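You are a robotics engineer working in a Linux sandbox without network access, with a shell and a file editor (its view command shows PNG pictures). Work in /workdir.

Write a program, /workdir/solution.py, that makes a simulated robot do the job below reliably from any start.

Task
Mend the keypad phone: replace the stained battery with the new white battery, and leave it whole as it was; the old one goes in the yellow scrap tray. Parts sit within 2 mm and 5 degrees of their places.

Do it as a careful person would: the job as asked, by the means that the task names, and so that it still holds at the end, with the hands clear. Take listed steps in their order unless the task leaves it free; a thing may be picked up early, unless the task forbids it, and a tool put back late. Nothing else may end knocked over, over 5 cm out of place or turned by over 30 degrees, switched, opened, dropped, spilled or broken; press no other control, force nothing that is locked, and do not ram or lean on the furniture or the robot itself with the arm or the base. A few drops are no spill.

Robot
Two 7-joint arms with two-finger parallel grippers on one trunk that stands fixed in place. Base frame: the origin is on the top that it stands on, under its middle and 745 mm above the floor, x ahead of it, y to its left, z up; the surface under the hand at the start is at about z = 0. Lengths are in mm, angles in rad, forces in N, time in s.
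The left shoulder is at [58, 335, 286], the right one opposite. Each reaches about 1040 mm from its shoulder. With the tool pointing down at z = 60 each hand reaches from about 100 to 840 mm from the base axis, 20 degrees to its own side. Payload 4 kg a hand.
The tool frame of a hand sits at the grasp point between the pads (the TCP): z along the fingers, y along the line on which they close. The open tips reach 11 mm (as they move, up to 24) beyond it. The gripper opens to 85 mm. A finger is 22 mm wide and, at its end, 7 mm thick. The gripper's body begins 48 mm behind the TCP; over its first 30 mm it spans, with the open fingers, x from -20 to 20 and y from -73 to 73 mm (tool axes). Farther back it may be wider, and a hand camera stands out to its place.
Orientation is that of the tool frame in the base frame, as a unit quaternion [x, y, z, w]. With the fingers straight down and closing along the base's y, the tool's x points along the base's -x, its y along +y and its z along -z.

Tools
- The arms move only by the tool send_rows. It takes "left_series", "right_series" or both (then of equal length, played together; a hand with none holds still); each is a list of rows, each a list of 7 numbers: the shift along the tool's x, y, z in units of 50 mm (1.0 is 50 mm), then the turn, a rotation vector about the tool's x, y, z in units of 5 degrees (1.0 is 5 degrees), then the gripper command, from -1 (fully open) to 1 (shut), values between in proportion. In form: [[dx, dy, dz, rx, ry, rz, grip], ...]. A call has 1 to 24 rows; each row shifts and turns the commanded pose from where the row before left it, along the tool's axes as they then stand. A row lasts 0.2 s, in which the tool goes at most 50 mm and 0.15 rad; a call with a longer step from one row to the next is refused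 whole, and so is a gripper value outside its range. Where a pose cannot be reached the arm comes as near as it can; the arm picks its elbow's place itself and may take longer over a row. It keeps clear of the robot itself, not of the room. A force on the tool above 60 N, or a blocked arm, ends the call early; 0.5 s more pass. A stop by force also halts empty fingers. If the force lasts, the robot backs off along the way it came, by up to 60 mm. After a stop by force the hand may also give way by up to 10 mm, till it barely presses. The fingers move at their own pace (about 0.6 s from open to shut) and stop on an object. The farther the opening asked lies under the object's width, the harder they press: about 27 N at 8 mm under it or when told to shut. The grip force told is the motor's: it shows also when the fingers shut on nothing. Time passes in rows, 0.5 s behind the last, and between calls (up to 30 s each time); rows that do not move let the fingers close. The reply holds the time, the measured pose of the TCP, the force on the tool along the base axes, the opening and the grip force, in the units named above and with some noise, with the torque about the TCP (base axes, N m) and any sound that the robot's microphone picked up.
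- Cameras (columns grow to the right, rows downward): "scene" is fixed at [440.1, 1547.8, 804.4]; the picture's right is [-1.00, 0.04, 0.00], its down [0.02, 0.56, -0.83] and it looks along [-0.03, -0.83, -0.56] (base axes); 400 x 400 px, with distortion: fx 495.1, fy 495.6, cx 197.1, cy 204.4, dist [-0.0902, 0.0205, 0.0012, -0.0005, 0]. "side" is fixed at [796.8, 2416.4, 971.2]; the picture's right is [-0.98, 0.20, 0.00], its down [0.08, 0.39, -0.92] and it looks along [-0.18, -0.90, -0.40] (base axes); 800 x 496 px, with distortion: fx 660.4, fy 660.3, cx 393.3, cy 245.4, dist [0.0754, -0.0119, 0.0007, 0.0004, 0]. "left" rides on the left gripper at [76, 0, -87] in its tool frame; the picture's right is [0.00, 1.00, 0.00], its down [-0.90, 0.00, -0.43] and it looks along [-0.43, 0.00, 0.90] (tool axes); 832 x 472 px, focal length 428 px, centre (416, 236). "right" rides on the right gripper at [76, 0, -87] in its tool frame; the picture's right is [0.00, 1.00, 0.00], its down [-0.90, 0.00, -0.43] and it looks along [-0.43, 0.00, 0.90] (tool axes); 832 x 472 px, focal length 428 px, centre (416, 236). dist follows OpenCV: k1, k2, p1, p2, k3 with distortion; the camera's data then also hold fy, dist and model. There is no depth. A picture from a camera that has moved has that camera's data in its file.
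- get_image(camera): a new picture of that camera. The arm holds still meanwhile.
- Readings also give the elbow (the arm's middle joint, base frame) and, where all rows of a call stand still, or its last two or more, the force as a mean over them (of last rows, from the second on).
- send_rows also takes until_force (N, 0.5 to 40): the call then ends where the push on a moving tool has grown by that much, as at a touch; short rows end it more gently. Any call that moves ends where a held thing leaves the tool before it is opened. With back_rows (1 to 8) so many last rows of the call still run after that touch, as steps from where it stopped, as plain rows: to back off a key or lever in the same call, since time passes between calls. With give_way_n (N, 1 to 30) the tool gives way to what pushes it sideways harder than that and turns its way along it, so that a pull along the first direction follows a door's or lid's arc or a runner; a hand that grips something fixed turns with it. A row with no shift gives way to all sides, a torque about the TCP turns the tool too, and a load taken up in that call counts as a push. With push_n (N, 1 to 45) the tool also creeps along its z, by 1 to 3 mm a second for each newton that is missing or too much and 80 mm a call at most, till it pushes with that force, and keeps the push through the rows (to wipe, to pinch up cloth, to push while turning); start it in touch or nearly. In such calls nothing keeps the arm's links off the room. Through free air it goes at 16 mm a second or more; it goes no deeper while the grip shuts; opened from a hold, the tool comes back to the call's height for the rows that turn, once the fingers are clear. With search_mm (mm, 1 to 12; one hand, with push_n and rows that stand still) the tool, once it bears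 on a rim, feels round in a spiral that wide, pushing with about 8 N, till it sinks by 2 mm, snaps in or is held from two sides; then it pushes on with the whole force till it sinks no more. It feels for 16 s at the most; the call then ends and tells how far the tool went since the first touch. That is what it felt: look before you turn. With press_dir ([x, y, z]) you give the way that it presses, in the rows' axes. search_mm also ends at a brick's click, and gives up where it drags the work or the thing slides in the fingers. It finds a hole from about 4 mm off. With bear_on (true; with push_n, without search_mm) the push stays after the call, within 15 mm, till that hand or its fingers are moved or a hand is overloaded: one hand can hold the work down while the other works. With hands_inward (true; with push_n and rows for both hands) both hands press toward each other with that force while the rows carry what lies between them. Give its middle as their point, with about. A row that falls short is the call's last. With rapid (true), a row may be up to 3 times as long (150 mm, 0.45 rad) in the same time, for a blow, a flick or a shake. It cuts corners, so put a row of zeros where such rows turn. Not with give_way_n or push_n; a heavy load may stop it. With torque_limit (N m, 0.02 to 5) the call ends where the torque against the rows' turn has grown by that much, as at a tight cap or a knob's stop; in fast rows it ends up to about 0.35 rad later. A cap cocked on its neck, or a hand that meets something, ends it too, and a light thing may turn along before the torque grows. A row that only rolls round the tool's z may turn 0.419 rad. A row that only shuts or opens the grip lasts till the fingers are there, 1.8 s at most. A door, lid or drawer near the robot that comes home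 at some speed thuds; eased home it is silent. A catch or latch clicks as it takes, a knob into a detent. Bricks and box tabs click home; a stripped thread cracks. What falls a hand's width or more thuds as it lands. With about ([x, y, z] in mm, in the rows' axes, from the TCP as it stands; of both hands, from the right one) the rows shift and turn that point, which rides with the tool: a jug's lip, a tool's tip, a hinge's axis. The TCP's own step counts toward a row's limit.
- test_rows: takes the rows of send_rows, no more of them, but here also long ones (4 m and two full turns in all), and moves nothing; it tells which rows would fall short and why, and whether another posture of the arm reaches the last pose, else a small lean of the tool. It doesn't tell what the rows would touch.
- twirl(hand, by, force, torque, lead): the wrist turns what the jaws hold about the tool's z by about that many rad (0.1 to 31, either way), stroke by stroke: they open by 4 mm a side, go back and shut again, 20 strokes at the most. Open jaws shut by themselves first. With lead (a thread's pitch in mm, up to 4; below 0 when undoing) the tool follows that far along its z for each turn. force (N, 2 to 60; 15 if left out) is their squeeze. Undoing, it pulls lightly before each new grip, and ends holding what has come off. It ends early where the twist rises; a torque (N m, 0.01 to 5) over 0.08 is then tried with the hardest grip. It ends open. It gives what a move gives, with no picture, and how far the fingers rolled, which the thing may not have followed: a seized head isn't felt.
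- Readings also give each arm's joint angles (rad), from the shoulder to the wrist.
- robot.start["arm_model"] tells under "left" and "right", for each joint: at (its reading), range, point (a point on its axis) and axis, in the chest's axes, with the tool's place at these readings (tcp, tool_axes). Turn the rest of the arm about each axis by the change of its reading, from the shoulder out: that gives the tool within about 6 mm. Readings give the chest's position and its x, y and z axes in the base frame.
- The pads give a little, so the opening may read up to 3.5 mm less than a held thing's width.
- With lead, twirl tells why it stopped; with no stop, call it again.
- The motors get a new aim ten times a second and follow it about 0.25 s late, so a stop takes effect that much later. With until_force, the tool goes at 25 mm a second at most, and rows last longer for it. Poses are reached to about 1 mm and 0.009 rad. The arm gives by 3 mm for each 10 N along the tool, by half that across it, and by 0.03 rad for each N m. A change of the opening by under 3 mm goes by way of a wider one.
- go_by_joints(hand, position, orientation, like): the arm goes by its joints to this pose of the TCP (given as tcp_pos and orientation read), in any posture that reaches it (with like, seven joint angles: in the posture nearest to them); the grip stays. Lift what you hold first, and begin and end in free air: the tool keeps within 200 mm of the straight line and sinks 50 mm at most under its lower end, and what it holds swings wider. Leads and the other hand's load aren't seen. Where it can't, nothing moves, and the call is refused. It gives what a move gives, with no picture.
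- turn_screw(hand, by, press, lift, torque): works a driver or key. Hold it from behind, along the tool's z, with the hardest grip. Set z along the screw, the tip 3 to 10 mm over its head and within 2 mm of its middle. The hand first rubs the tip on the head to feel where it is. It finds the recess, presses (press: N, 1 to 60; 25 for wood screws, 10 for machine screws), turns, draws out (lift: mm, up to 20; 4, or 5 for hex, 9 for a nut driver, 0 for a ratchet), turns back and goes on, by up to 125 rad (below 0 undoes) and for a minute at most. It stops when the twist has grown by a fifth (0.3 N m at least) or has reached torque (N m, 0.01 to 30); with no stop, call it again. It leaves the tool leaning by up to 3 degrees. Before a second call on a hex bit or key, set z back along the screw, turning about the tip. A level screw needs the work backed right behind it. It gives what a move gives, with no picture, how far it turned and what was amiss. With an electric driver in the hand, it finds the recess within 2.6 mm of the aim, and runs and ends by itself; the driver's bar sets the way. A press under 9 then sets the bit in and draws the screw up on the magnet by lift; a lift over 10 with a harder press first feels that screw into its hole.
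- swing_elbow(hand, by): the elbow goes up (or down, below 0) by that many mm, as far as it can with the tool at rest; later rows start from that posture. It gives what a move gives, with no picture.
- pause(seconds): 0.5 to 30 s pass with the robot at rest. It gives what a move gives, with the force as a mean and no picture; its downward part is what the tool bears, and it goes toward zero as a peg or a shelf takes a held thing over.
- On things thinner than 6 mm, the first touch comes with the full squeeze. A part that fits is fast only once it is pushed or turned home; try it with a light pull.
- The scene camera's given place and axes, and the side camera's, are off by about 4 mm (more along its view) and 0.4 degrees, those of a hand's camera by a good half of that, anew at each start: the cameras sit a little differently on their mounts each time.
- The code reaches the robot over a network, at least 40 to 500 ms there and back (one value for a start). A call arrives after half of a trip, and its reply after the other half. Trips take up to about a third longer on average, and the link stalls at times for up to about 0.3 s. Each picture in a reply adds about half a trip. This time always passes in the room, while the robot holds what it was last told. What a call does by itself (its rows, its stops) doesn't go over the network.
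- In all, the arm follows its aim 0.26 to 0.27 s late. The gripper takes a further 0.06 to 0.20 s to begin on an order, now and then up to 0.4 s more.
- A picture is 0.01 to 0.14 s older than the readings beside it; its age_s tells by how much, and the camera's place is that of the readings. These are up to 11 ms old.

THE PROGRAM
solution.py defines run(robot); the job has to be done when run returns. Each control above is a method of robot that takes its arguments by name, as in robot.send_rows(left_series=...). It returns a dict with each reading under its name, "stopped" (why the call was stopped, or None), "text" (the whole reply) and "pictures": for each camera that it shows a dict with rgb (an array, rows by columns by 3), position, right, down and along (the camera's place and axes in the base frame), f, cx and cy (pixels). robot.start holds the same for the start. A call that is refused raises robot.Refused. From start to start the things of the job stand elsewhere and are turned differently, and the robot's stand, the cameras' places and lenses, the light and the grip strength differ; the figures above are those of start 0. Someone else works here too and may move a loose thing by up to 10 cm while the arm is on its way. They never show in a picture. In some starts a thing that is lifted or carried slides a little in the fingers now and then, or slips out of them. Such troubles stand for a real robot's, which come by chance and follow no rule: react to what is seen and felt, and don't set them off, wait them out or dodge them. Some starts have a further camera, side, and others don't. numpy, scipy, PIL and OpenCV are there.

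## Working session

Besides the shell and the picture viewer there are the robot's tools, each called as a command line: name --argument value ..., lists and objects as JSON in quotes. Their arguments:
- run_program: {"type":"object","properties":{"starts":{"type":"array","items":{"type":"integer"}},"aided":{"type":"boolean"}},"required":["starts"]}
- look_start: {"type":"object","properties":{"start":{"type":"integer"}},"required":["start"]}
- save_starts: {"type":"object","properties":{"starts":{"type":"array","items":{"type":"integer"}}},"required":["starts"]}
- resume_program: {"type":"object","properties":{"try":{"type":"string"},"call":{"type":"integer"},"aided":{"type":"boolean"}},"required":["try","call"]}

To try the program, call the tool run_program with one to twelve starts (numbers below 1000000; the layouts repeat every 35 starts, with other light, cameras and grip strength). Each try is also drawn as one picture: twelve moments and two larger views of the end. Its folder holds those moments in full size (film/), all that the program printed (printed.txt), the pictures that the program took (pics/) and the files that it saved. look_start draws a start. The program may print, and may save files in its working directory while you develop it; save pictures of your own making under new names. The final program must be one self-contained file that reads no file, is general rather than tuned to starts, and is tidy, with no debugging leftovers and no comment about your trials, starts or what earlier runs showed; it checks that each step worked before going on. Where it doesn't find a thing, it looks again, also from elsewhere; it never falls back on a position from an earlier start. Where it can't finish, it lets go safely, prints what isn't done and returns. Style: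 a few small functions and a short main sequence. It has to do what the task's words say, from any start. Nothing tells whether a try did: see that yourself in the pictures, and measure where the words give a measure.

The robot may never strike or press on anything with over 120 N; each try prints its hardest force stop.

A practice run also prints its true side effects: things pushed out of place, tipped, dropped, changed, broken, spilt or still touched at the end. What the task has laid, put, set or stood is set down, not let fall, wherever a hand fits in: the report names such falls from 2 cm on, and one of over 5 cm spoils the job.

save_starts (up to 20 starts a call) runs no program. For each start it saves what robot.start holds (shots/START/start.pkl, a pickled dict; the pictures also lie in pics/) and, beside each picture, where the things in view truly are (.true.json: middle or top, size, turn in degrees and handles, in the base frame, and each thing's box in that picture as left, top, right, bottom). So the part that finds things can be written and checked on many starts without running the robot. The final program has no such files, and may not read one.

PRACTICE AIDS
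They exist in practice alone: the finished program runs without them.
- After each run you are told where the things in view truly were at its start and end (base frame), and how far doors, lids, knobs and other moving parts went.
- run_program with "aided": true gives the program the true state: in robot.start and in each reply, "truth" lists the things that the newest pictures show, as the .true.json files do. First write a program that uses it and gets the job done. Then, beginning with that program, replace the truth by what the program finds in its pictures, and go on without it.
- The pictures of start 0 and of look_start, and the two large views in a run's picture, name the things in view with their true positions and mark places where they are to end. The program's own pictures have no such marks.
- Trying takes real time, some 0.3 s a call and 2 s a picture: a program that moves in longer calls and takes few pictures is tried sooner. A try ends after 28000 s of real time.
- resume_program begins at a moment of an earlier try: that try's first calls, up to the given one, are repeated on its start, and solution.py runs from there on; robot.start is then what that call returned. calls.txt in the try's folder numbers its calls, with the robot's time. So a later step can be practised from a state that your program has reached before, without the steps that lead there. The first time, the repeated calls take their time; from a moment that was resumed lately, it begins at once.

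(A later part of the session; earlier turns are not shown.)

```bash
cd /workdir && python3 scan.py 018; cat > lg.sh <<'E'
#!/bin/bash
# lg.sh RUN FROM TO
awk '/FIT/{last=$0; next} {if(last!=""){print last; last=""}; print}' runs/$1/log.txt | awk -v a=$2 -v b=$3 '/^  [0-9]/{n=$1} n>=a&&n<=b' | cut -c1-${4:-175}
E
chmod +x lg.sh; ./lg.sh 018_start1 64 200
```

```text
1 | | | 98:TOUCH-pick 99:TOUCH-pick 105:TOUCH-pick 106:TOUCH-pick 110:DRAG 114:AGAIN 123:AGAIN 143:in-w | 187:TIPPED 189:AGAIN 195:UPSIDEDOWN-c 199:AGAIN 220:stopped: could not find the cover; not done: snap the cover on [222]
4 | | | 108:TIPPED 110:AGAIN 114:UPSIDEDOWN-w 147:TOUCH-pick 148:TOUCH-pick 154:TOUCH-pick 155:TOUCH-pick 159:DRAG 163:AGAIN 167:UPSIDEDOWN-w 181:AGAIN 185:UPSIDEDOWN-w 229:TIPPED 231:AGAIN 249:in-w | 290:TIPPED 292:AGAIN 296:UPSIDEDOWN-c 335:TIPPED 337:AGAIN 355:in-c | [365]
21 | | | 102:TOUCH-pick 103:TOUCH-pick 109:TOUCH-pick 110:TOUCH-pick 114:DRAG 118:AGAIN 137:in-w | 180:TIPPED 182:AGAIN 186:UPSIDEDOWN-c 222:TIPPED 224:AGAIN 233:AGAIN 252:in-c | [262]
  64 LOOK locate<scrap_old 
     FIT tray [64] free4 match 1.00 [501.52 -290.62 26.78 0.00 0.00 135.05] TRUE [502.0, -290.0, 14.0] 135.0 0
done: put the stained battery in the tray
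  65 t129.6 travel<overview<turn_over n8 502.6 -289.4 320.9 0.3 -0.2 -45.0 f 1 gap 45.8 
  66 t132.3 travel<overview<turn_over n9 696.1 -500.9 323.6 -0.1 -19.7 -44.8 f 0 gap 45.8 
  67 LOOK overview<turn_over 
  68 t134.1 travel<overview<turn_over n2 652.2 -456.4 321.4 -0.1 -20.1 -44.8 f 1 gap 45.8 
  69 LOOK overview<turn_over 
  70 t136.2 travel<overview<turn_over n3 604.7 -407.3 320.6 -0.1 -20.1 -44.8 f 1 gap 45.8 
  71 LOOK overview<turn_over 
  72 t138.4 travel<overview<turn_over n3 555.9 -358.4 322.0 -0.1 -20.1 -44.7 f 1 gap 45.8 
  73 LOOK overview<turn_over 
     SPOT [601.43 -545.78 5.40 0.00 0.00 -45.00] [  66. -100.]
  74 t140.7 open_to<pick<turn_over n1 556.4 -358.8 321.5 -0.1 -20.0 -44.7 f 1 gap 48.1 
  75 t143.8 travel<close_in<pick<turn_over n7 738.3 -427.5 319.7 -0.1 -8.2 -47.1 f 1 gap 48.1 
  76 LOOK close_in<pick<turn_over 
     FIT white battery [76] free4 match 1.00 [773.45 -441.95 20.69 0.00 0.00 -47.77] TRUE [773.0, -441.0, 16.0] 132.0 0
  77 t150.2 feel<close_in<pick<turn_over n24 752.5 -433.3 212.5 0.3 -7.1 -47.7 f 1 gap 48.1 
  78 t155.8 feel<close_in<pick<turn_over n24 766.1 -437.4 107.4 0.1 -5.9 -47.6 f 1 gap 48.1 
  79 t159.2 feel<close_in<pick<turn_over n12 771.8 -438.0 51.5 0.1 -5.9 -47.6 f 1 gap 48.1 
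  80 LOOK close_in<pick<turn_over 
     FIT white battery [76, 80] free4 match 0.98 [773.17 -441.87 18.32 0.00 0.00 -47.95] TRUE [773.0, -441.0, 16.0] 132.0 0
  81 t162.1 feel<close_in<pick<turn_over n7 772.2 -438.4 36.3 0.2 -3.9 -48.1 f 2 gap 48.1 
  82 t163.2 feel<settle<close_in<pick<turn_over n1 771.3 -440.8 36.1 -0.2 -3.6 -48.0 f 1 gap 48.1 
  83 t164.2 feel<settle<close_in<pick<turn_over n1 772.5 -439.5 37.6 0.3 -4.0 -48.1 f 1 gap 48.1 
  84 t165.3 feel<settle<close_in<pick<turn_over n1 771.2 -439.6 37.6 0.3 -4.0 -48.1 f 1 gap 48.1 
  85 LOOK close_in<pick<turn_over 
     FIT white battery [85] free6 match 0.93 [772.55 -441.41 17.61 0.03 -0.49 -47.91] TRUE [773.0, -441.0, 16.0] 132.0 0
  86 t167.5 open_to<lift<pick<turn_over n1 771.8 -439.9 36.9 -0.2 -3.6 -48.0 f 0 gap 34.0 
  87 t169.3 feel<lift<pick<turn_over n4 771.3 -438.8 44.4 -0.2 -3.7 -48.0 f 0 gap 34.0 
  88 t170.8 lift<pick<turn_over n3 770.3 -439.8 71.4 -0.2 -3.7 -48.0 f 1 gap 34.0 
  89 t173.8 travel<bring<lay<turn_over n10 602.5 -544.0 72.4 -0.2 -3.6 -88.3 f 1 gap 34.0 
  90 t176.5 feel<set_down<lay<turn_over n9 601.4 -544.4 29.5 -0.3 -3.6 -88.2 f 1 gap 34.0 
  91 t178.9 feel<set_down<lay<turn_over n10 600.8 -543.4 24.0 -0.1 -3.6 -88.1 f 0 gap 34.0 ['stopped in row 8 TOUCH']
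  92 t180.4 open_to<let_go<set_down<lay<turn_over n1 600.1 -543.5 23.9 -0.1 -3.6 -88.1 f 1 gap 45.9 
  93 t181.9 let_go<set_down<lay<turn_over n3 600.2 -542.4 64.5 -0.1 -3.6 -88.1 f 0 gap 45.9 
  94 t183.5 open_to<pick<turn_over n1 600.4 -542.4 64.2 -0.1 -3.6 -88.1 f 1 gap 47.9 
  95 t184.5 travel<close_in<pick<turn_over n1 600.1 -543.4 71.6 -0.1 -3.6 -88.1 f 1 gap 47.9 
  96 t187.2 travel<close_in<pick<turn_over n8 601.5 -516.9 71.4 0.3 -59.8 -88.6 f 0 gap 47.9 
  97 LOOK close_in<pick<turn_over 
     FIT white battery [97] free6 match 0.76 [599.95 -539.03 3.11 0.69 0.58 -87.85] TRUE [600.0, -546.0, 3.0] 92.0 0
  98 t190.9 feel<close_in<pick<turn_over n9 598.8 -519.2 36.3 3.5 -58.2 -91.1 f 1 gap 47.9 ['stopped in row 9 TOUCH']
  99 t192.7 feel<settle<close_in<pick<turn_over n11 599.4 -519.0 35.4 3.7 -57.6 -91.0 f 2 gap 47.9 ['stopped in row 5 TOUCH']
  100 LOOK close_in<pick<turn_over 
     FIT white battery [100] free6 match 0.76 [600.04 -538.74 3.21 -0.11 -0.04 -87.96] TRUE [600.0, -546.0, 3.0] 92.0 0
  101 t194.6 open_to<pick<turn_over n1 598.9 -519.0 35.9 3.9 -58.0 -91.3 f 1 gap 41.2 
  102 t195.7 travel<close_in<pick<turn_over n1 599.1 -521.2 68.2 3.7 -58.2 -91.3 f 1 gap 41.2 
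  103 t196.8 travel<close_in<pick<turn_over n1 596.9 -522.5 69.3 4.0 -58.8 -91.5 f 0 gap 41.2 
  104 LOOK close_in<pick<turn_over 
     FIT white battery [104] free6 match 0.76 [600.05 -539.11 3.13 0.42 0.92 -87.97] TRUE [600.0, -546.0, 3.0] 92.0 0
  105 t200.3 feel<close_in<pick<turn_over n9 598.5 -520.7 40.0 0.6 -60.3 -88.7 f 1 gap 41.2 ['stopped in row 9 TOUCH']
  106 t202.0 feel<settle<close_in<pick<turn_over n14 598.1 -520.2 39.5 0.5 -60.1 -88.6 f 2 gap 41.2 ['stopped in row 4 TOUCH']
  107 LOOK close_in<pick<turn_over 
     FIT white battery [107] free6 match 1.00 [600.45 -547.27 3.41 1.94 1.84 -87.94] TRUE [600.0, -546.0, 3.0] 92.0 0
  108 t203.8 travel<drag_clear<pick<turn_over n1 597.8 -519.7 47.1 0.4 -60.4 -88.5 f 1 gap 41.2 
  109 t206.5 travel<drag_clear<pick<turn_over n8 601.2 -548.6 47.1 -0.1 -0.6 -88.1 f 1 gap 41.2 
  110 t208.0 open_to<drag_clear<pick<turn_over n1 601.3 -548.7 46.9 -0.2 -0.1 -88.1 f 0 gap 0.1 
  111 t210.7 feel<drag_clear<pick<turn_over n13 600.2 -547.5 29.4 -0.2 -0.1 -88.1 f 1 gap 0.1 ['stopped in row 9 TOUCH']
  112 t212.8 drag_clear<pick<turn_over n6 602.0 -562.9 29.4 -0.0 -0.2 -88.1 f 4 gap 0.1 
  113 t214.5 drag_clear<pick<turn_over n4 601.5 -562.0 57.8 -0.1 -0.2 -88.1 f 1 gap 0.1 
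  114 t216.2 travel<find<find_again n4 602.2 -562.3 167.5 -0.1 -0.2 -88.1 f 1 gap 0.1 
  115 t217.8 travel<find<find_again n3 599.5 -560.7 166.4 -0.1 -3.0 -68.6 f 1 gap 0.1 
  116 LOOK find<find_again 
  117 t221.7 travel<find<find_again n12 599.8 -561.3 167.8 -0.2 -2.8 23.1 f 0 gap 0.1 
  118 LOOK find<find_again 
     FIT white battery [116, 118] free4 match 1.00 [601.68 -561.11 4.73 0.00 0.00 -88.02] TRUE [602.0, -561.0, 3.0] 92.0 0
     FOUND white battery [601.68 -561.11 4.73 0.00 0.00 -88.02] TRUE [602.0, -561.0, 3.0] 92.0 0
  119 t226.4 open_to<pick n1 599.9 -561.1 167.6 -0.2 -2.8 22.8 f 2 gap 48.7 
  120 t230.3 travel<close_in<pick n15 601.5 -560.3 166.5 0.1 -0.4 -88.1 f 1 gap 48.7 
  121 t231.8 travel<close_in<pick n3 600.5 -560.9 69.7 -0.2 -0.3 -87.9 f 1 gap 48.7 
  122 LOOK close_in<pick 
     FIT white battery [122] free6 match 0.02 [609.08 -560.96 5.95 0.45 -0.29 -86.39] TRUE [659.0, -589.0, 3.0] 91.0 0
  123 t234.0 travel<find<find_again n3 600.4 -559.7 167.0 -0.0 -0.3 -87.9 f 1 gap 48.7 
  124 t235.6 travel<find<find_again n3 599.2 -559.8 167.8 0.0 -2.9 -68.6 f 0 gap 48.7 
  125 LOOK find<find_again 
  126 t239.4 travel<find<find_again n12 599.5 -561.3 168.0 -0.2 -2.8 23.2 f 1 gap 48.7 
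  127 LOOK find<find_again 
     FIT white battery [125, 127] free4 match 1.00 [690.53 -604.88 5.27 0.00 0.00 -88.53] TRUE [691.0, -604.0, 3.0] 91.0 0
     FOUND white battery [690.53 -604.88 5.27 0.00 0.00 -88.53] TRUE [691.0, -604.0, 3.0] 91.0 0
  128 t243.7 open_to<pick n1 599.5 -560.4 167.8 -0.2 -2.8 23.0 f 1 gap 48.7 
  129 t247.6 travel<close_in<pick n15 689.8 -603.7 167.9 -0.2 -0.2 -88.7 f 0 gap 48.7 
  130 t249.1 travel<close_in<pick n3 689.0 -606.4 75.0 -0.2 -0.3 -88.5 f 1 gap 48.7 
  131 LOOK close_in<pick 
     FIT white battery [131] free4 match 1.00 [690.44 -604.42 4.21 0.00 0.00 -88.62] TRUE [691.0, -604.0, 3.0] 91.0 0
  132 t252.6 feel<close_in<pick n9 689.7 -604.9 33.7 -0.2 -0.3 -88.5 f 0 gap 48.7 
  133 LOOK close_in<pick 
     FIT white battery [131, 133] free4 match 1.00 [690.48 -604.44 4.34 0.00 0.00 -88.54] TRUE [691.0, -604.0, 3.0] 91.0 0
  134 t255.3 feel<close_in<pick n6 689.6 -604.1 21.4 -0.2 -0.3 -88.5 f 1 gap 48.7 
  135 t256.4 feel<settle<close_in<pick n1 690.1 -604.5 21.4 -0.2 0.3 -88.5 f 1 gap 48.7 
  136 t257.5 feel<settle<close_in<pick n1 690.5 -604.6 22.2 -0.1 0.2 -88.5 f 0 gap 48.7 
  137 LOOK close_in<pick 
     FIT white battery [137] free4 match 1.00 [690.37 -604.35 4.32 0.00 0.00 -88.56] TRUE [691.0, -604.0, 3.0] 91.0 0
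  138 t259.4 open_to<lift<pick n1 690.3 -604.7 23.5 -0.1 -0.2 -88.5 f 2 gap 34.0 
  139 t261.1 feel<lift<pick n4 690.4 -603.9 28.8 -0.1 -0.2 -88.5 f 1 gap 34.0 
  140 t262.8 lift<pick n4 688.7 -604.3 73.0 -0.2 -0.3 -88.5 f 1 gap 34.0 
  141 t265.6 travel<bring<insert<fit_new n10 619.4 -423.1 72.1 0.2 -0.5 -45.3 f 1 gap 34.0 
  142 LOOK insert<fit_new 
     FIT holder [142] free3 match 1.00 [624.92 -428.18 12.40 0.00 0.00 -44.99] TRUE [625.0, -428.0, 15.0] 135.0 0
  143 LOOK insert<fit_new 
     INHAND white battery [0.11 0.19 18.76 0.09 0.05 -0.56] was [-0.34 -0.21 19.16 0.08 -0.24 0.00]
  144 t270.0 feel<insert<fit_new n3 619.6 -421.0 65.4 -0.3 0.0 -45.4 f 0 gap 34.0 
  145 t271.3 feel<insert<fit_new n2 619.3 -422.4 62.6 -0.3 0.0 -45.4 f 1 gap 34.0 
  146 t274.5 feel<insert<fit_new n10 619.1 -422.3 54.7 0.1 0.3 -45.9 f 1 gap 34.0 ['stopped in row 10 TOUCH']
  147 t277.0 feel<insert<fit_new n7 619.1 -422.3 54.5 0.0 -0.1 -45.4 f 1 gap 34.0 ['stopped in row 7 TOUCH']
  148 t278.6 feel<set_down<insert<fit_new n6 618.7 -422.2 54.5 0.0 -0.1 -45.3 f 1 gap 34.0 ['stopped in row 4 TOUCH']
  149 t280.1 open_to<let_go<set_down<insert<fit_new n1 618.5 -422.3 54.3 0.0 -0.1 -45.3 f 1 gap 46.0 
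  150 t281.6 let_go<set_down<insert<fit_new n3 618.7 -422.7 93.6 -0.1 -0.1 -45.3 f 1 gap 46.0 
  151 LOOK is_seated<insert<fit_new 
     FIT white battery [151] free4 match 1.00 [618.96 -422.46 36.25 0.00 0.00 -45.08] TRUE [619.0, -422.0, 34.0] 135.0 0
     SEATED white battery True [619.18 -422.14 36.07 0.00 0.00 -44.98]
done: fit the white battery
  152 t283.6 open_to<pick<turn_over n1 618.6 -422.8 93.2 0.0 -0.1 -45.3 f 1 gap 60.1 
  153 t285.3 travel<close_in<pick<turn_over n4 680.4 -312.6 91.7 -0.2 -0.1 -45.3 f 1 gap 60.1 
  154 t286.4 travel<close_in<pick<turn_over n1 678.5 -311.9 70.5 -0.1 -0.1 -45.3 f 0 gap 60.1 
  155 LOOK close_in<pick<turn_over 
     FIT cover [155] free4 match 1.00 [678.82 -314.02 6.00 0.00 0.00 -45.02] TRUE [679.0, -314.0, 4.0] 135.0 0
  156 t289.7 feel<close_in<pick<turn_over n9 679.5 -314.6 36.6 -0.1 -0.1 -45.3 f 1 gap 60.1 
  157 LOOK close_in<pick<turn_over 
     FIT cover [155, 157] free4 match 1.00 [678.81 -313.94 6.19 0.00 0.00 -45.02] TRUE [679.0, -314.0, 4.0] 135.0 0
  158 t292.4 feel<close_in<pick<turn_over n6 678.9 -313.3 21.8 -0.1 -0.1 -45.3 f 0 gap 60.1 
  159 t293.4 feel<settle<close_in<pick<turn_over n1 678.3 -314.0 22.7 0.0 -0.1 -44.8 f 1 gap 60.1 
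  160 LOOK close_in<pick<turn_over 
     FIT cover [160] free4 match 1.00 [678.79 -313.91 6.52 0.00 0.00 -45.01] TRUE [679.0, -314.0, 4.0] 135.0 0
  161 t295.5 open_to<lift<pick<turn_over n1 678.2 -314.3 22.7 0.0 -0.1 -44.8 f 1 gap 45.9 
  162 t297.2 feel<lift<pick<turn_over n4 680.4 -314.1 30.5 0.0 -0.1 -44.8 f 1 gap 45.9 
  163 t298.9 lift<pick<turn_over n4 679.1 -315.0 70.3 0.0 -0.1 -44.9 f 1 gap 45.9 
  164 t301.1 travel<bring<lay<turn_over n6 679.1 -315.7 69.3 0.2 -0.0 -87.7 f 1 gap 45.9 
  165 t303.8 feel<set_down<lay<turn_over n9 678.3 -314.6 29.7 0.1 0.1 -88.4 f 1 gap 45.9 
  166 t306.0 feel<set_down<lay<turn_over n10 678.5 -315.9 22.7 0.2 -0.1 -88.2 f 1 gap 45.9 ['stopped in row 7 TOUCH']
  167 t307.3 open_to<let_go<set_down<lay<turn_over n1 678.4 -315.6 22.6 0.1 -0.1 -87.9 f 1 gap 58.6 
  168 t308.9 let_go<set_down<lay<turn_over n3 678.2 -314.7 62.5 0.2 -0.1 -87.9 f 0 gap 58.6 
  169 t310.6 open_to<pick<turn_over n1 678.5 -315.4 62.6 0.1 -0.1 -88.1 f 1 gap 59.8 
  170 t311.6 travel<close_in<pick<turn_over n1 678.0 -315.4 71.3 0.2 -0.1 -88.1 f 1 gap 59.8 
  171 t315.0 travel<close_in<pick<turn_over n8 678.2 -288.4 72.6 -0.3 -59.8 -87.7 f 1 gap 59.8 
  172 LOOK close_in<pick<turn_over 
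     FIT cover [172] free4 match 1.00 [678.18 -316.07 5.89 0.00 0.00 -88.31] TRUE [678.0, -316.0, 4.0] 92.0 0
  173 t318.3 feel<close_in<pick<turn_over n9 677.1 -289.6 35.1 -0.7 -59.8 -87.4 f 1 gap 59.8 
  174 LOOK close_in<pick<turn_over 
     FIT cover [172, 174] free4 match 1.00 [678.11 -316.11 5.96 0.00 0.00 -88.30] TRUE [678.0, -316.0, 4.0] 92.0 0
  175 t321.0 feel<close_in<pick<turn_over n6 676.7 -287.9 21.9 -0.6 -59.8 -87.5 f 1 gap 59.8 
  176 t322.1 feel<settle<close_in<pick<turn_over n1 677.7 -288.8 20.8 0.5 -60.3 -88.9 f 1 gap 59.8 
  177 t323.2 feel<settle<close_in<pick<turn_over n1 677.7 -288.7 20.9 0.2 -60.2 -88.6 f 1 gap 59.8 
  178 LOOK close_in<pick<turn_over 
     FIT cover [178] free4 match 1.00 [678.13 -316.18 6.05 0.00 0.00 -88.31] TRUE [678.0, -316.0, 4.0] 92.0 0
  179 t325.3 open_to<lift<pick<turn_over n1 677.7 -288.7 20.9 0.2 -60.2 -88.6 f 1 gap 46.2 
  180 t327.0 feel<lift<pick<turn_over n4 677.5 -289.6 29.1 0.2 -60.2 -88.6 f 1 gap 46.2 
  181 t328.6 lift<pick<turn_over n4 676.3 -289.8 69.6 0.2 -60.2 -88.6 f 2 gap 46.2 
  182 t329.9 travel<turn_over n2 677.3 -289.2 95.7 0.4 -60.1 -88.7 f 1 gap 46.2 
  183 t335.6 travel<turn_over n24 677.9 -312.2 95.7 0.3 11.3 28.5 f 0 gap 46.2 
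  184 t339.1 travel<turn_over n13 680.3 -326.0 95.5 0.0 49.9 92.0 f 1 gap 46.2 
  185 t341.0 feel<set_down<turn_over n5 679.8 -326.3 76.3 0.2 49.8 92.0 f 1 gap 46.2 
  186 t343.3 feel<set_down<turn_over n10 680.2 -326.2 71.3 0.1 49.8 91.9 f 1 gap 46.2 ['stopped in row 7 TOUCH']
  187 t344.6 open_to<let_go<set_down<turn_over n1 679.1 -327.4 71.3 0.1 49.8 91.9 f 0 gap 58.5 
  188 t346.1 let_go<set_down<turn_over n3 678.8 -326.1 111.5 0.2 49.7 92.0 f 1 gap 58.5 
  189 t347.4 travel<find<find_again n2 680.3 -327.8 169.7 0.1 49.6 92.0 f 1 gap 58.5 
  190 t349.7 travel<find<find_again n24 678.1 -327.1 169.8 -0.5 38.9 64.8 f 2 gap 58.5 
  191 LOOK find<find_again 
  192 t352.9 travel<find<find_again n12 675.8 -327.7 169.2 19.9 34.7 96.8 f 1 gap 58.5 
  193 LOOK find<find_again 
  194 t359.0 travel<find<find_again n6 674.2 -327.5 168.7 -17.0 35.8 39.8 f 1 gap 58.5 
  195 LOOK find<find_again 
     FIT cover [191, 195] free6 match 0.68 [503.91 -301.77 45.58 9.38 7.31 147.23] TRUE [679.0, -311.0, 4.0] 92.0 180
     FOUND cover [504.03 -303.21 38.72 -170.62 7.31 147.23] TRUE [679.0, -311.0, 4.0] 92.0 180
  196 t362.3 open_to<pick<turn_over n1 674.6 -327.7 169.0 -17.1 35.7 39.8 f 1 gap 60.4 
  197 t367.2 travel<close_in<pick<turn_over n20 538.4 -388.4 268.2 43.9 -16.7 -171.4 f 0 gap 60.4 
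  198 LOOK close_in<pick<turn_over 
     FIT cover [198] free6 match 0.00 [503.91 -301.77 45.58 9.38 7.31 147.23] TRUE [679.0, -311.0, 4.0] 92.0 180
  199 t370.9 travel<find<find_again n22 583.8 -368.6 269.3 29.4 -12.1 -129.3 f 1 gap 60.4 
  200 LOOK find<find_again 
```

```bash
cd /workdir && ./lg.sh 018_start4 108 232 | grep -v "overview" | grep -E "FIT|FOUND|SPOT|TOUCH|lift|turn_over n|LOOK find" | cut -c1-170; grep SPOT runs/018_start21/log.txt; ./lg.sh 018_start21 222 240
```

```text
  108 t170.2 open_to<let_go<set_down<turn_over n1 442.4 652.1 44.4 -0.2 50.0 129.5 f 1 gap 46.8 
  109 t171.4 let_go<set_down<turn_over n3 439.8 651.2 85.3 -0.1 49.9 129.6 f 1 gap 46.8 
  112 LOOK find<find_again 
  114 LOOK find<find_again 
     FIT white battery [112, 114] free4 match 1.00 [446.82 646.66 4.91 0.00 0.00 128.76] TRUE [447.0, 647.0, 3.0] 129.0 180
     FOUND white battery [446.82 646.66 -1.09 180.00 0.00 128.76] TRUE [447.0, 647.0, 3.0] 129.0 180
     SPOT [520.88 436.37 6.42 0.00 0.00 44.99] [ -18. -100.]
  124 t191.7 open_to<pick<turn_over n1 392.8 448.2 321.3 -0.1 -19.9 45.1 f 1 gap 53.7 
  125 t195.0 travel<close_in<pick<turn_over n13 445.8 646.2 322.1 0.1 0.0 128.9 f 1 gap 48.5 
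  126 t197.2 travel<close_in<pick<turn_over n8 446.6 647.3 76.1 0.1 0.0 128.8 f 1 gap 48.5 
     FIT white battery [127] free4 match 1.00 [446.95 646.16 5.03 0.00 0.00 128.77] TRUE [447.0, 647.0, 3.0] 129.0 180
  128 t199.7 feel<close_in<pick<turn_over n8 446.7 646.2 39.0 -0.0 0.1 128.8 f 1 gap 48.5 
     FIT white battery [127, 129] free4 match 1.00 [446.89 646.28 5.37 0.00 0.00 128.80] TRUE [447.0, 647.0, 3.0] 129.0 180
  130 t201.7 feel<close_in<pick<turn_over n6 445.5 645.1 23.0 -0.0 0.1 128.8 f 0 gap 48.5 
  131 t202.6 feel<settle<close_in<pick<turn_over n1 446.2 646.3 23.5 -0.0 0.1 128.8 f 1 gap 48.5 
     FIT white battery [132] free4 match 1.00 [446.85 646.13 5.28 0.00 0.00 128.67] TRUE [447.0, 647.0, 3.0] 129.0 180
  133 t203.8 open_to<lift<pick<turn_over n1 446.2 646.2 23.5 -0.0 0.1 128.8 f 1 gap 33.8 
  134 t205.2 feel<lift<pick<turn_over n4 447.4 646.0 31.4 -0.0 0.1 128.8 f 1 gap 33.8 
  135 t206.7 lift<pick<turn_over n4 446.8 647.4 71.2 -0.0 0.1 128.7 f 0 gap 33.8 
  136 t211.9 travel<bring<lay<turn_over n23 521.9 437.2 71.8 -0.3 0.4 -50.6 f 1 gap 33.8 
  137 t214.3 feel<set_down<lay<turn_over n9 521.4 437.0 31.4 -0.5 0.4 -50.4 f 1 gap 33.8 
  138 t216.4 feel<set_down<lay<turn_over n10 522.3 437.0 23.6 -0.3 0.4 -50.4 f 2 gap 33.8 ['stopped in row 7 TOUCH']
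  139 t217.7 open_to<let_go<set_down<lay<turn_over n1 522.2 437.0 23.5 -0.3 0.4 -50.4 f 1 gap 45.9 
  140 t218.9 let_go<set_down<lay<turn_over n3 523.0 436.0 63.3 -0.3 0.4 -50.4 f 1 gap 45.9 
  141 t220.2 open_to<pick<turn_over n1 523.1 435.9 63.2 -0.3 0.4 -50.4 f 1 gap 47.9 
  142 t221.1 travel<close_in<pick<turn_over n1 522.1 437.4 72.8 -0.3 0.3 -50.4 f 1 gap 47.9 
  143 t223.4 travel<close_in<pick<turn_over n8 501.8 459.0 72.5 -0.1 -60.0 -50.8 f 2 gap 47.9 
     FIT white battery [144] free4 match 1.00 [522.52 436.61 3.83 0.00 0.00 -50.52] TRUE [522.0, 437.0, 3.0] -50.0 180
  145 t226.1 feel<close_in<pick<turn_over n9 504.2 459.4 32.6 0.5 -60.4 -51.3 f 1 gap 47.9 
     FIT white battery [144, 146] free4 match 1.00 [522.37 436.66 4.51 0.00 0.00 -50.54] TRUE [522.0, 437.0, 3.0] -50.0 180
  147 t227.6 feel<close_in<pick<turn_over n6 502.9 459.4 30.2 0.3 -60.0 -50.9 f 3 gap 47.9 ['stopped in row 4 TOUCH']
  148 t229.0 feel<settle<close_in<pick<turn_over n7 503.1 459.3 30.2 0.5 -59.6 -50.9 f 2 gap 47.9 ['stopped in row 4 TOUCH']
     FIT white battery [149] free4 match 1.00 [522.57 436.58 4.39 0.00 0.00 -50.54] TRUE [522.0, 437.0, 3.0] -50.0 180
  150 t230.2 open_to<pick<turn_over n1 503.4 459.7 30.2 -0.2 -59.7 -50.1 f 2 gap 41.0 
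  151 t231.3 travel<close_in<pick<turn_over n2 504.7 457.2 70.2 -0.3 -59.9 -50.2 f 1 gap 41.0 
  152 t232.1 travel<close_in<pick<turn_over n1 505.6 458.0 70.1 -0.2 -60.7 -50.2 f 0 gap 41.0 
     FIT white battery [153] free4 match 1.00 [522.54 436.65 4.22 0.00 0.00 -50.57] TRUE [522.0, 437.0, 3.0] -50.0 180
  154 t235.2 feel<close_in<pick<turn_over n9 504.7 457.1 35.7 -0.2 -60.3 -50.1 f 1 gap 41.0 ['stopped in row 9 TOUCH']
  155 t236.4 feel<settle<close_in<pick<turn_over n11 504.2 457.2 35.5 -0.3 -60.2 -50.5 f 1 gap 41.0 ['stopped in row 3 TOUCH']
     FIT white battery [156] free4 match 1.00 [522.32 436.64 4.66 0.00 0.00 -50.54] TRUE [522.0, 437.0, 3.0] -50.0 180
  157 t237.5 travel<drag_clear<pick<turn_over n1 504.7 457.1 48.9 -0.3 -60.3 -50.6 f 1 gap 41.0 
  158 t239.8 travel<drag_clear<pick<turn_over n8 522.9 435.8 48.4 -0.1 -0.6 -50.3 f 1 gap 41.0 
  159 t241.0 open_to<drag_clear<pick<turn_over n1 522.8 435.7 48.1 -0.1 -0.3 -50.4 f 0 gap 0.0 
  160 t243.6 feel<drag_clear<pick<turn_over n13 523.2 436.6 29.5 -0.1 -0.3 -50.4 f 1 gap 0.0 ['stopped in row 10 TOUCH']
  161 t245.4 drag_clear<pick<turn_over n6 533.1 424.6 29.5 -0.0 -0.3 -50.4 f 3 gap 0.0 
  162 t246.9 drag_clear<pick<turn_over n4 533.9 426.2 57.1 -0.1 -0.3 -50.4 f 1 gap 0.0 
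  165 LOOK find<find_again 
  167 LOOK find<find_again 
     FIT white battery [165, 167] free4 match 1.00 [530.66 425.99 5.10 0.00 0.00 129.57] TRUE [531.0, 426.0, 3.0] -50.0 180
     FOUND white battery [530.66 425.99 -0.90 180.00 0.00 129.57] TRUE [531.0, 426.0, 3.0] -50.0 180
     SPOT [447.39 645.70 6.42 0.00 0.00 44.99] [ 78. 100.]
  177 t262.8 open_to<pick<turn_over n1 392.6 450.7 319.4 -0.1 -20.1 45.0 f 1 gap 49.0 
  178 t266.2 travel<close_in<pick<turn_over n14 530.8 426.4 317.5 0.2 0.2 129.6 f 1 gap 48.3 
  179 t268.5 travel<close_in<pick<turn_over n8 529.1 426.3 71.0 0.2 0.2 129.4 f 1 gap 49.2 
     FIT white battery [180] free6 match 0.15 [531.31 426.95 -9.04 -0.92 1.75 125.25] TRUE [506.0, 390.0, 3.0] -51.0 180
  183 LOOK find<find_again 
  185 LOOK find<find_again 
     FIT white battery [183, 185] free4 match 1.00 [490.92 368.75 5.30 0.00 0.00 129.38] TRUE [491.0, 369.0, 3.0] -51.0 180
     FOUND white battery [490.92 368.75 -0.70 180.00 0.00 129.38] TRUE [491.0, 369.0, 3.0] -51.0 180
     SPOT [447.39 645.70 6.42 0.00 0.00 44.99] [ 78. 100.]
  195 t289.4 open_to<pick<turn_over n1 389.3 448.3 318.7 0.1 -20.1 44.9 f 1 gap 48.9 
  196 t292.9 travel<close_in<pick<turn_over n14 491.0 367.3 317.2 0.2 -0.2 129.4 f 0 gap 48.5 
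  197 t295.1 travel<close_in<pick<turn_over n8 490.2 371.0 71.3 0.1 0.2 129.3 f 1 gap 48.9 
     FIT white battery [198] free4 match 1.00 [490.95 368.64 5.10 0.00 0.00 129.38] TRUE [491.0, 369.0, 3.0] -51.0 180
  199 t297.8 feel<close_in<pick<turn_over n9 490.1 369.3 34.1 0.1 0.2 129.3 f 1 gap 48.9 
     FIT white battery [198, 200] free6 match 1.00 [491.02 368.65 5.53 -0.36 -0.85 129.36] TRUE [491.0, 369.0, 3.0] -51.0 180
  201 t299.7 feel<close_in<pick<turn_over n5 492.0 368.4 22.8 -0.3 -1.0 129.3 f 1 gap 48.5 
  202 t300.5 feel<settle<close_in<pick<turn_over n1 490.7 368.7 22.5 -0.4 -1.0 129.3 f 1 gap 48.5 
  203 t301.3 feel<settle<close_in<pick<turn_over n1 490.5 367.7 22.9 -0.4 -1.0 129.3 f 1 gap 48.5 
  204 t302.2 feel<settle<close_in<pick<turn_over n1 491.1 368.8 24.1 -0.5 -0.9 129.3 f 1 gap 48.7 
     FIT white battery [205] free6 match 1.00 [491.02 368.51 5.54 -0.17 -0.49 129.35] TRUE [491.0, 369.0, 3.0] -51.0 180
  206 t303.4 open_to<lift<pick<turn_over n1 491.0 368.7 24.0 -0.5 -0.9 129.3 f 1 gap 34.1 
  207 t304.9 feel<lift<pick<turn_over n4 489.7 367.7 30.6 -0.5 -0.9 129.3 f 1 gap 34.1 
  208 t306.3 lift<pick<turn_over n4 490.1 370.0 72.6 -0.4 -1.0 129.3 f 1 gap 34.1 
  209 t311.5 travel<bring<lay<turn_over n23 447.3 647.5 70.3 -0.4 -0.3 -50.6 f 1 gap 34.1 
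  210 t313.9 feel<set_down<lay<turn_over n9 447.8 646.4 31.0 -0.5 -0.2 -50.4 f 1 gap 34.1 
  211 t315.7 feel<set_down<lay<turn_over n10 447.8 645.9 24.2 -0.4 -0.3 -50.4 f 1 gap 34.1 ['stopped in row 6 TOUCH']
  212 t317.2 open_to<let_go<set_down<lay<turn_over n1 447.8 645.9 24.2 -0.4 -0.3 -50.4 f 1 gap 46.1 
  213 t318.4 let_go<set_down<lay<turn_over n3 448.5 644.4 63.3 -0.4 -0.3 -50.4 f 1 gap 46.1 
  214 t319.8 open_to<pick<turn_over n1 448.7 644.4 63.2 -0.4 -0.3 -50.9 f 1 gap 47.9 
  215 t320.6 travel<close_in<pick<turn_over n1 448.8 645.4 71.9 -0.4 -0.3 -50.9 f 1 gap 47.9 
  216 t323.6 travel<close_in<pick<turn_over n8 430.0 667.4 71.6 0.5 -59.9 -51.3 f 0 gap 47.9 
     FIT white battery [217] free4 match 1.00 [448.14 645.26 3.80 0.00 0.00 -50.43] TRUE [448.0, 646.0, 3.0] 130.0 179
  218 t327.1 feel<close_in<pick<turn_over n9 429.1 667.2 34.8 0.5 -60.0 -51.4 f 0 gap 47.9 
     FIT white battery [217, 219] free4 match 1.00 [448.14 645.51 4.34 0.00 0.00 -50.49] TRUE [448.0, 646.0, 3.0] 130.0 179
  220 t329.1 feel<close_in<pick<turn_over n6 431.0 667.1 20.1 0.4 -60.0 -50.7 f 1 gap 47.9 
     FIT white battery [221] free4 match 1.00 [448.22 645.18 4.36 0.00 0.00 -50.46] TRUE [448.0, 646.0, 3.0] 130.0 179
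  222 t330.3 open_to<lift<pick<turn_over n1 430.6 666.7 21.2 0.2 -60.1 -50.8 f 3 gap 33.9 
  223 t331.7 feel<lift<pick<turn_over n4 429.7 667.5 27.0 0.5 -59.9 -50.9 f 0 gap 33.9 
  224 t333.2 lift<pick<turn_over n4 430.0 665.7 69.8 0.5 -60.0 -50.9 f 1 gap 33.9 
  225 t338.6 travel<turn_over n24 438.0 657.8 69.1 -0.0 11.5 66.2 f 1 gap 33.9 
  226 t341.8 travel<turn_over n13 442.0 650.9 69.9 -0.2 50.0 129.5 f 1 gap 33.9 
  227 t343.2 feel<set_down<turn_over n4 441.9 651.3 52.5 -0.2 49.9 129.4 f 1 gap 33.9 
  228 t345.4 feel<set_down<turn_over n11 441.6 651.4 44.3 -0.3 49.9 129.3 f 1 gap 33.9 ['stopped in row 8 TOUCH']
  229 t346.6 open_to<let_go<set_down<turn_over n1 441.6 651.4 44.3 -0.3 49.9 129.3 f 1 gap 47.0 
  230 t347.9 let_go<set_down<turn_over n3 440.8 650.8 83.9 -0.3 49.9 129.3 f 1 gap 47.0 
     SPOT [328.78 571.80 7.26 0.00 0.00 45.01] [-58. 132.]
     SPOT [498.51 413.43 6.26 0.00 0.00 45.01] [ -50. -100.]
  222 t320.1 open_to<let_go<set_down<turn_over n1 336.8 564.0 70.1 -0.1 50.0 131.0 f 1 gap 57.9 
  223 t321.2 let_go<set_down<turn_over n3 336.2 563.2 110.3 -0.1 49.9 131.1 f 1 gap 57.9 
  224 t322.2 travel<find<find_again n2 336.8 563.8 168.5 -0.1 49.8 131.0 f 1 gap 57.9 
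  225 t327.6 travel<find<find_again n24 336.3 562.8 168.6 0.1 -2.4 -6.7 f 1 gap 57.9 
  226 LOOK find<find_again 
  227 t330.7 travel<find<find_again n12 336.2 563.5 169.7 0.1 -2.9 85.1 f 1 gap 57.9 
  228 LOOK find<find_again 
     FIT cover [226, 228] free4 match 1.00 [327.46 572.40 7.10 0.00 0.00 131.71] TRUE [328.0, 573.0, 4.0] -48.0 0
     FOUND cover [327.46 572.40 7.10 0.00 0.00 131.71] TRUE [328.0, 573.0, 4.0] -48.0 0
  229 t333.4 open_to<pick n1 336.1 563.5 169.6 0.1 -2.9 85.1 f 1 gap 60.0 
  230 t335.3 travel<close_in<pick n7 327.8 573.0 170.3 0.2 -0.4 131.7 f 1 gap 60.0 
  231 t336.6 travel<close_in<pick n3 327.9 573.4 74.7 0.2 -0.3 131.5 f 0 gap 60.0 
  232 LOOK close_in<pick 
     FIT cover [232] free6 match 0.00 [327.46 572.40 7.10 0.00 0.00 131.71] TRUE [352.0, 633.0, 4.0] -39.0 0
  233 t338.0 travel<find<find_again n3 330.2 573.6 167.4 -0.0 -0.3 131.6 f 0 gap 60.0 
  234 t342.2 travel<find<find_again n18 327.8 573.8 169.7 0.1 -2.6 -4.5 f 1 gap 60.0 
  235 LOOK find<find_again 
  236 t345.2 travel<find<find_again n12 328.0 574.3 170.0 -0.1 -2.9 87.4 f 1 gap 60.0 
  237 LOOK find<find_again 
     FIT cover [235, 237] free4 match 1.00 [357.21 644.71 7.27 0.00 0.00 143.20] TRUE [357.0, 645.0, 4.0] -37.0 0
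     FOUND cover [357.21 644.71 7.27 0.00 0.00 143.20] TRUE [357.0, 645.0, 4.0] -37.0 0
  238 t347.4 open_to<pick n1 327.8 574.3 170.3 -0.3 -2.9 87.2 f 0 gap 60.0 
  239 t349.6 travel<close_in<pick n8 357.2 646.6 169.6 0.3 -0.3 143.3 f 0 gap 60.0 
  240 t350.8 travel<close_in<pick n3 355.7 644.7 73.5 0.2 0.1 143.2 f 1 gap 60.0 
```

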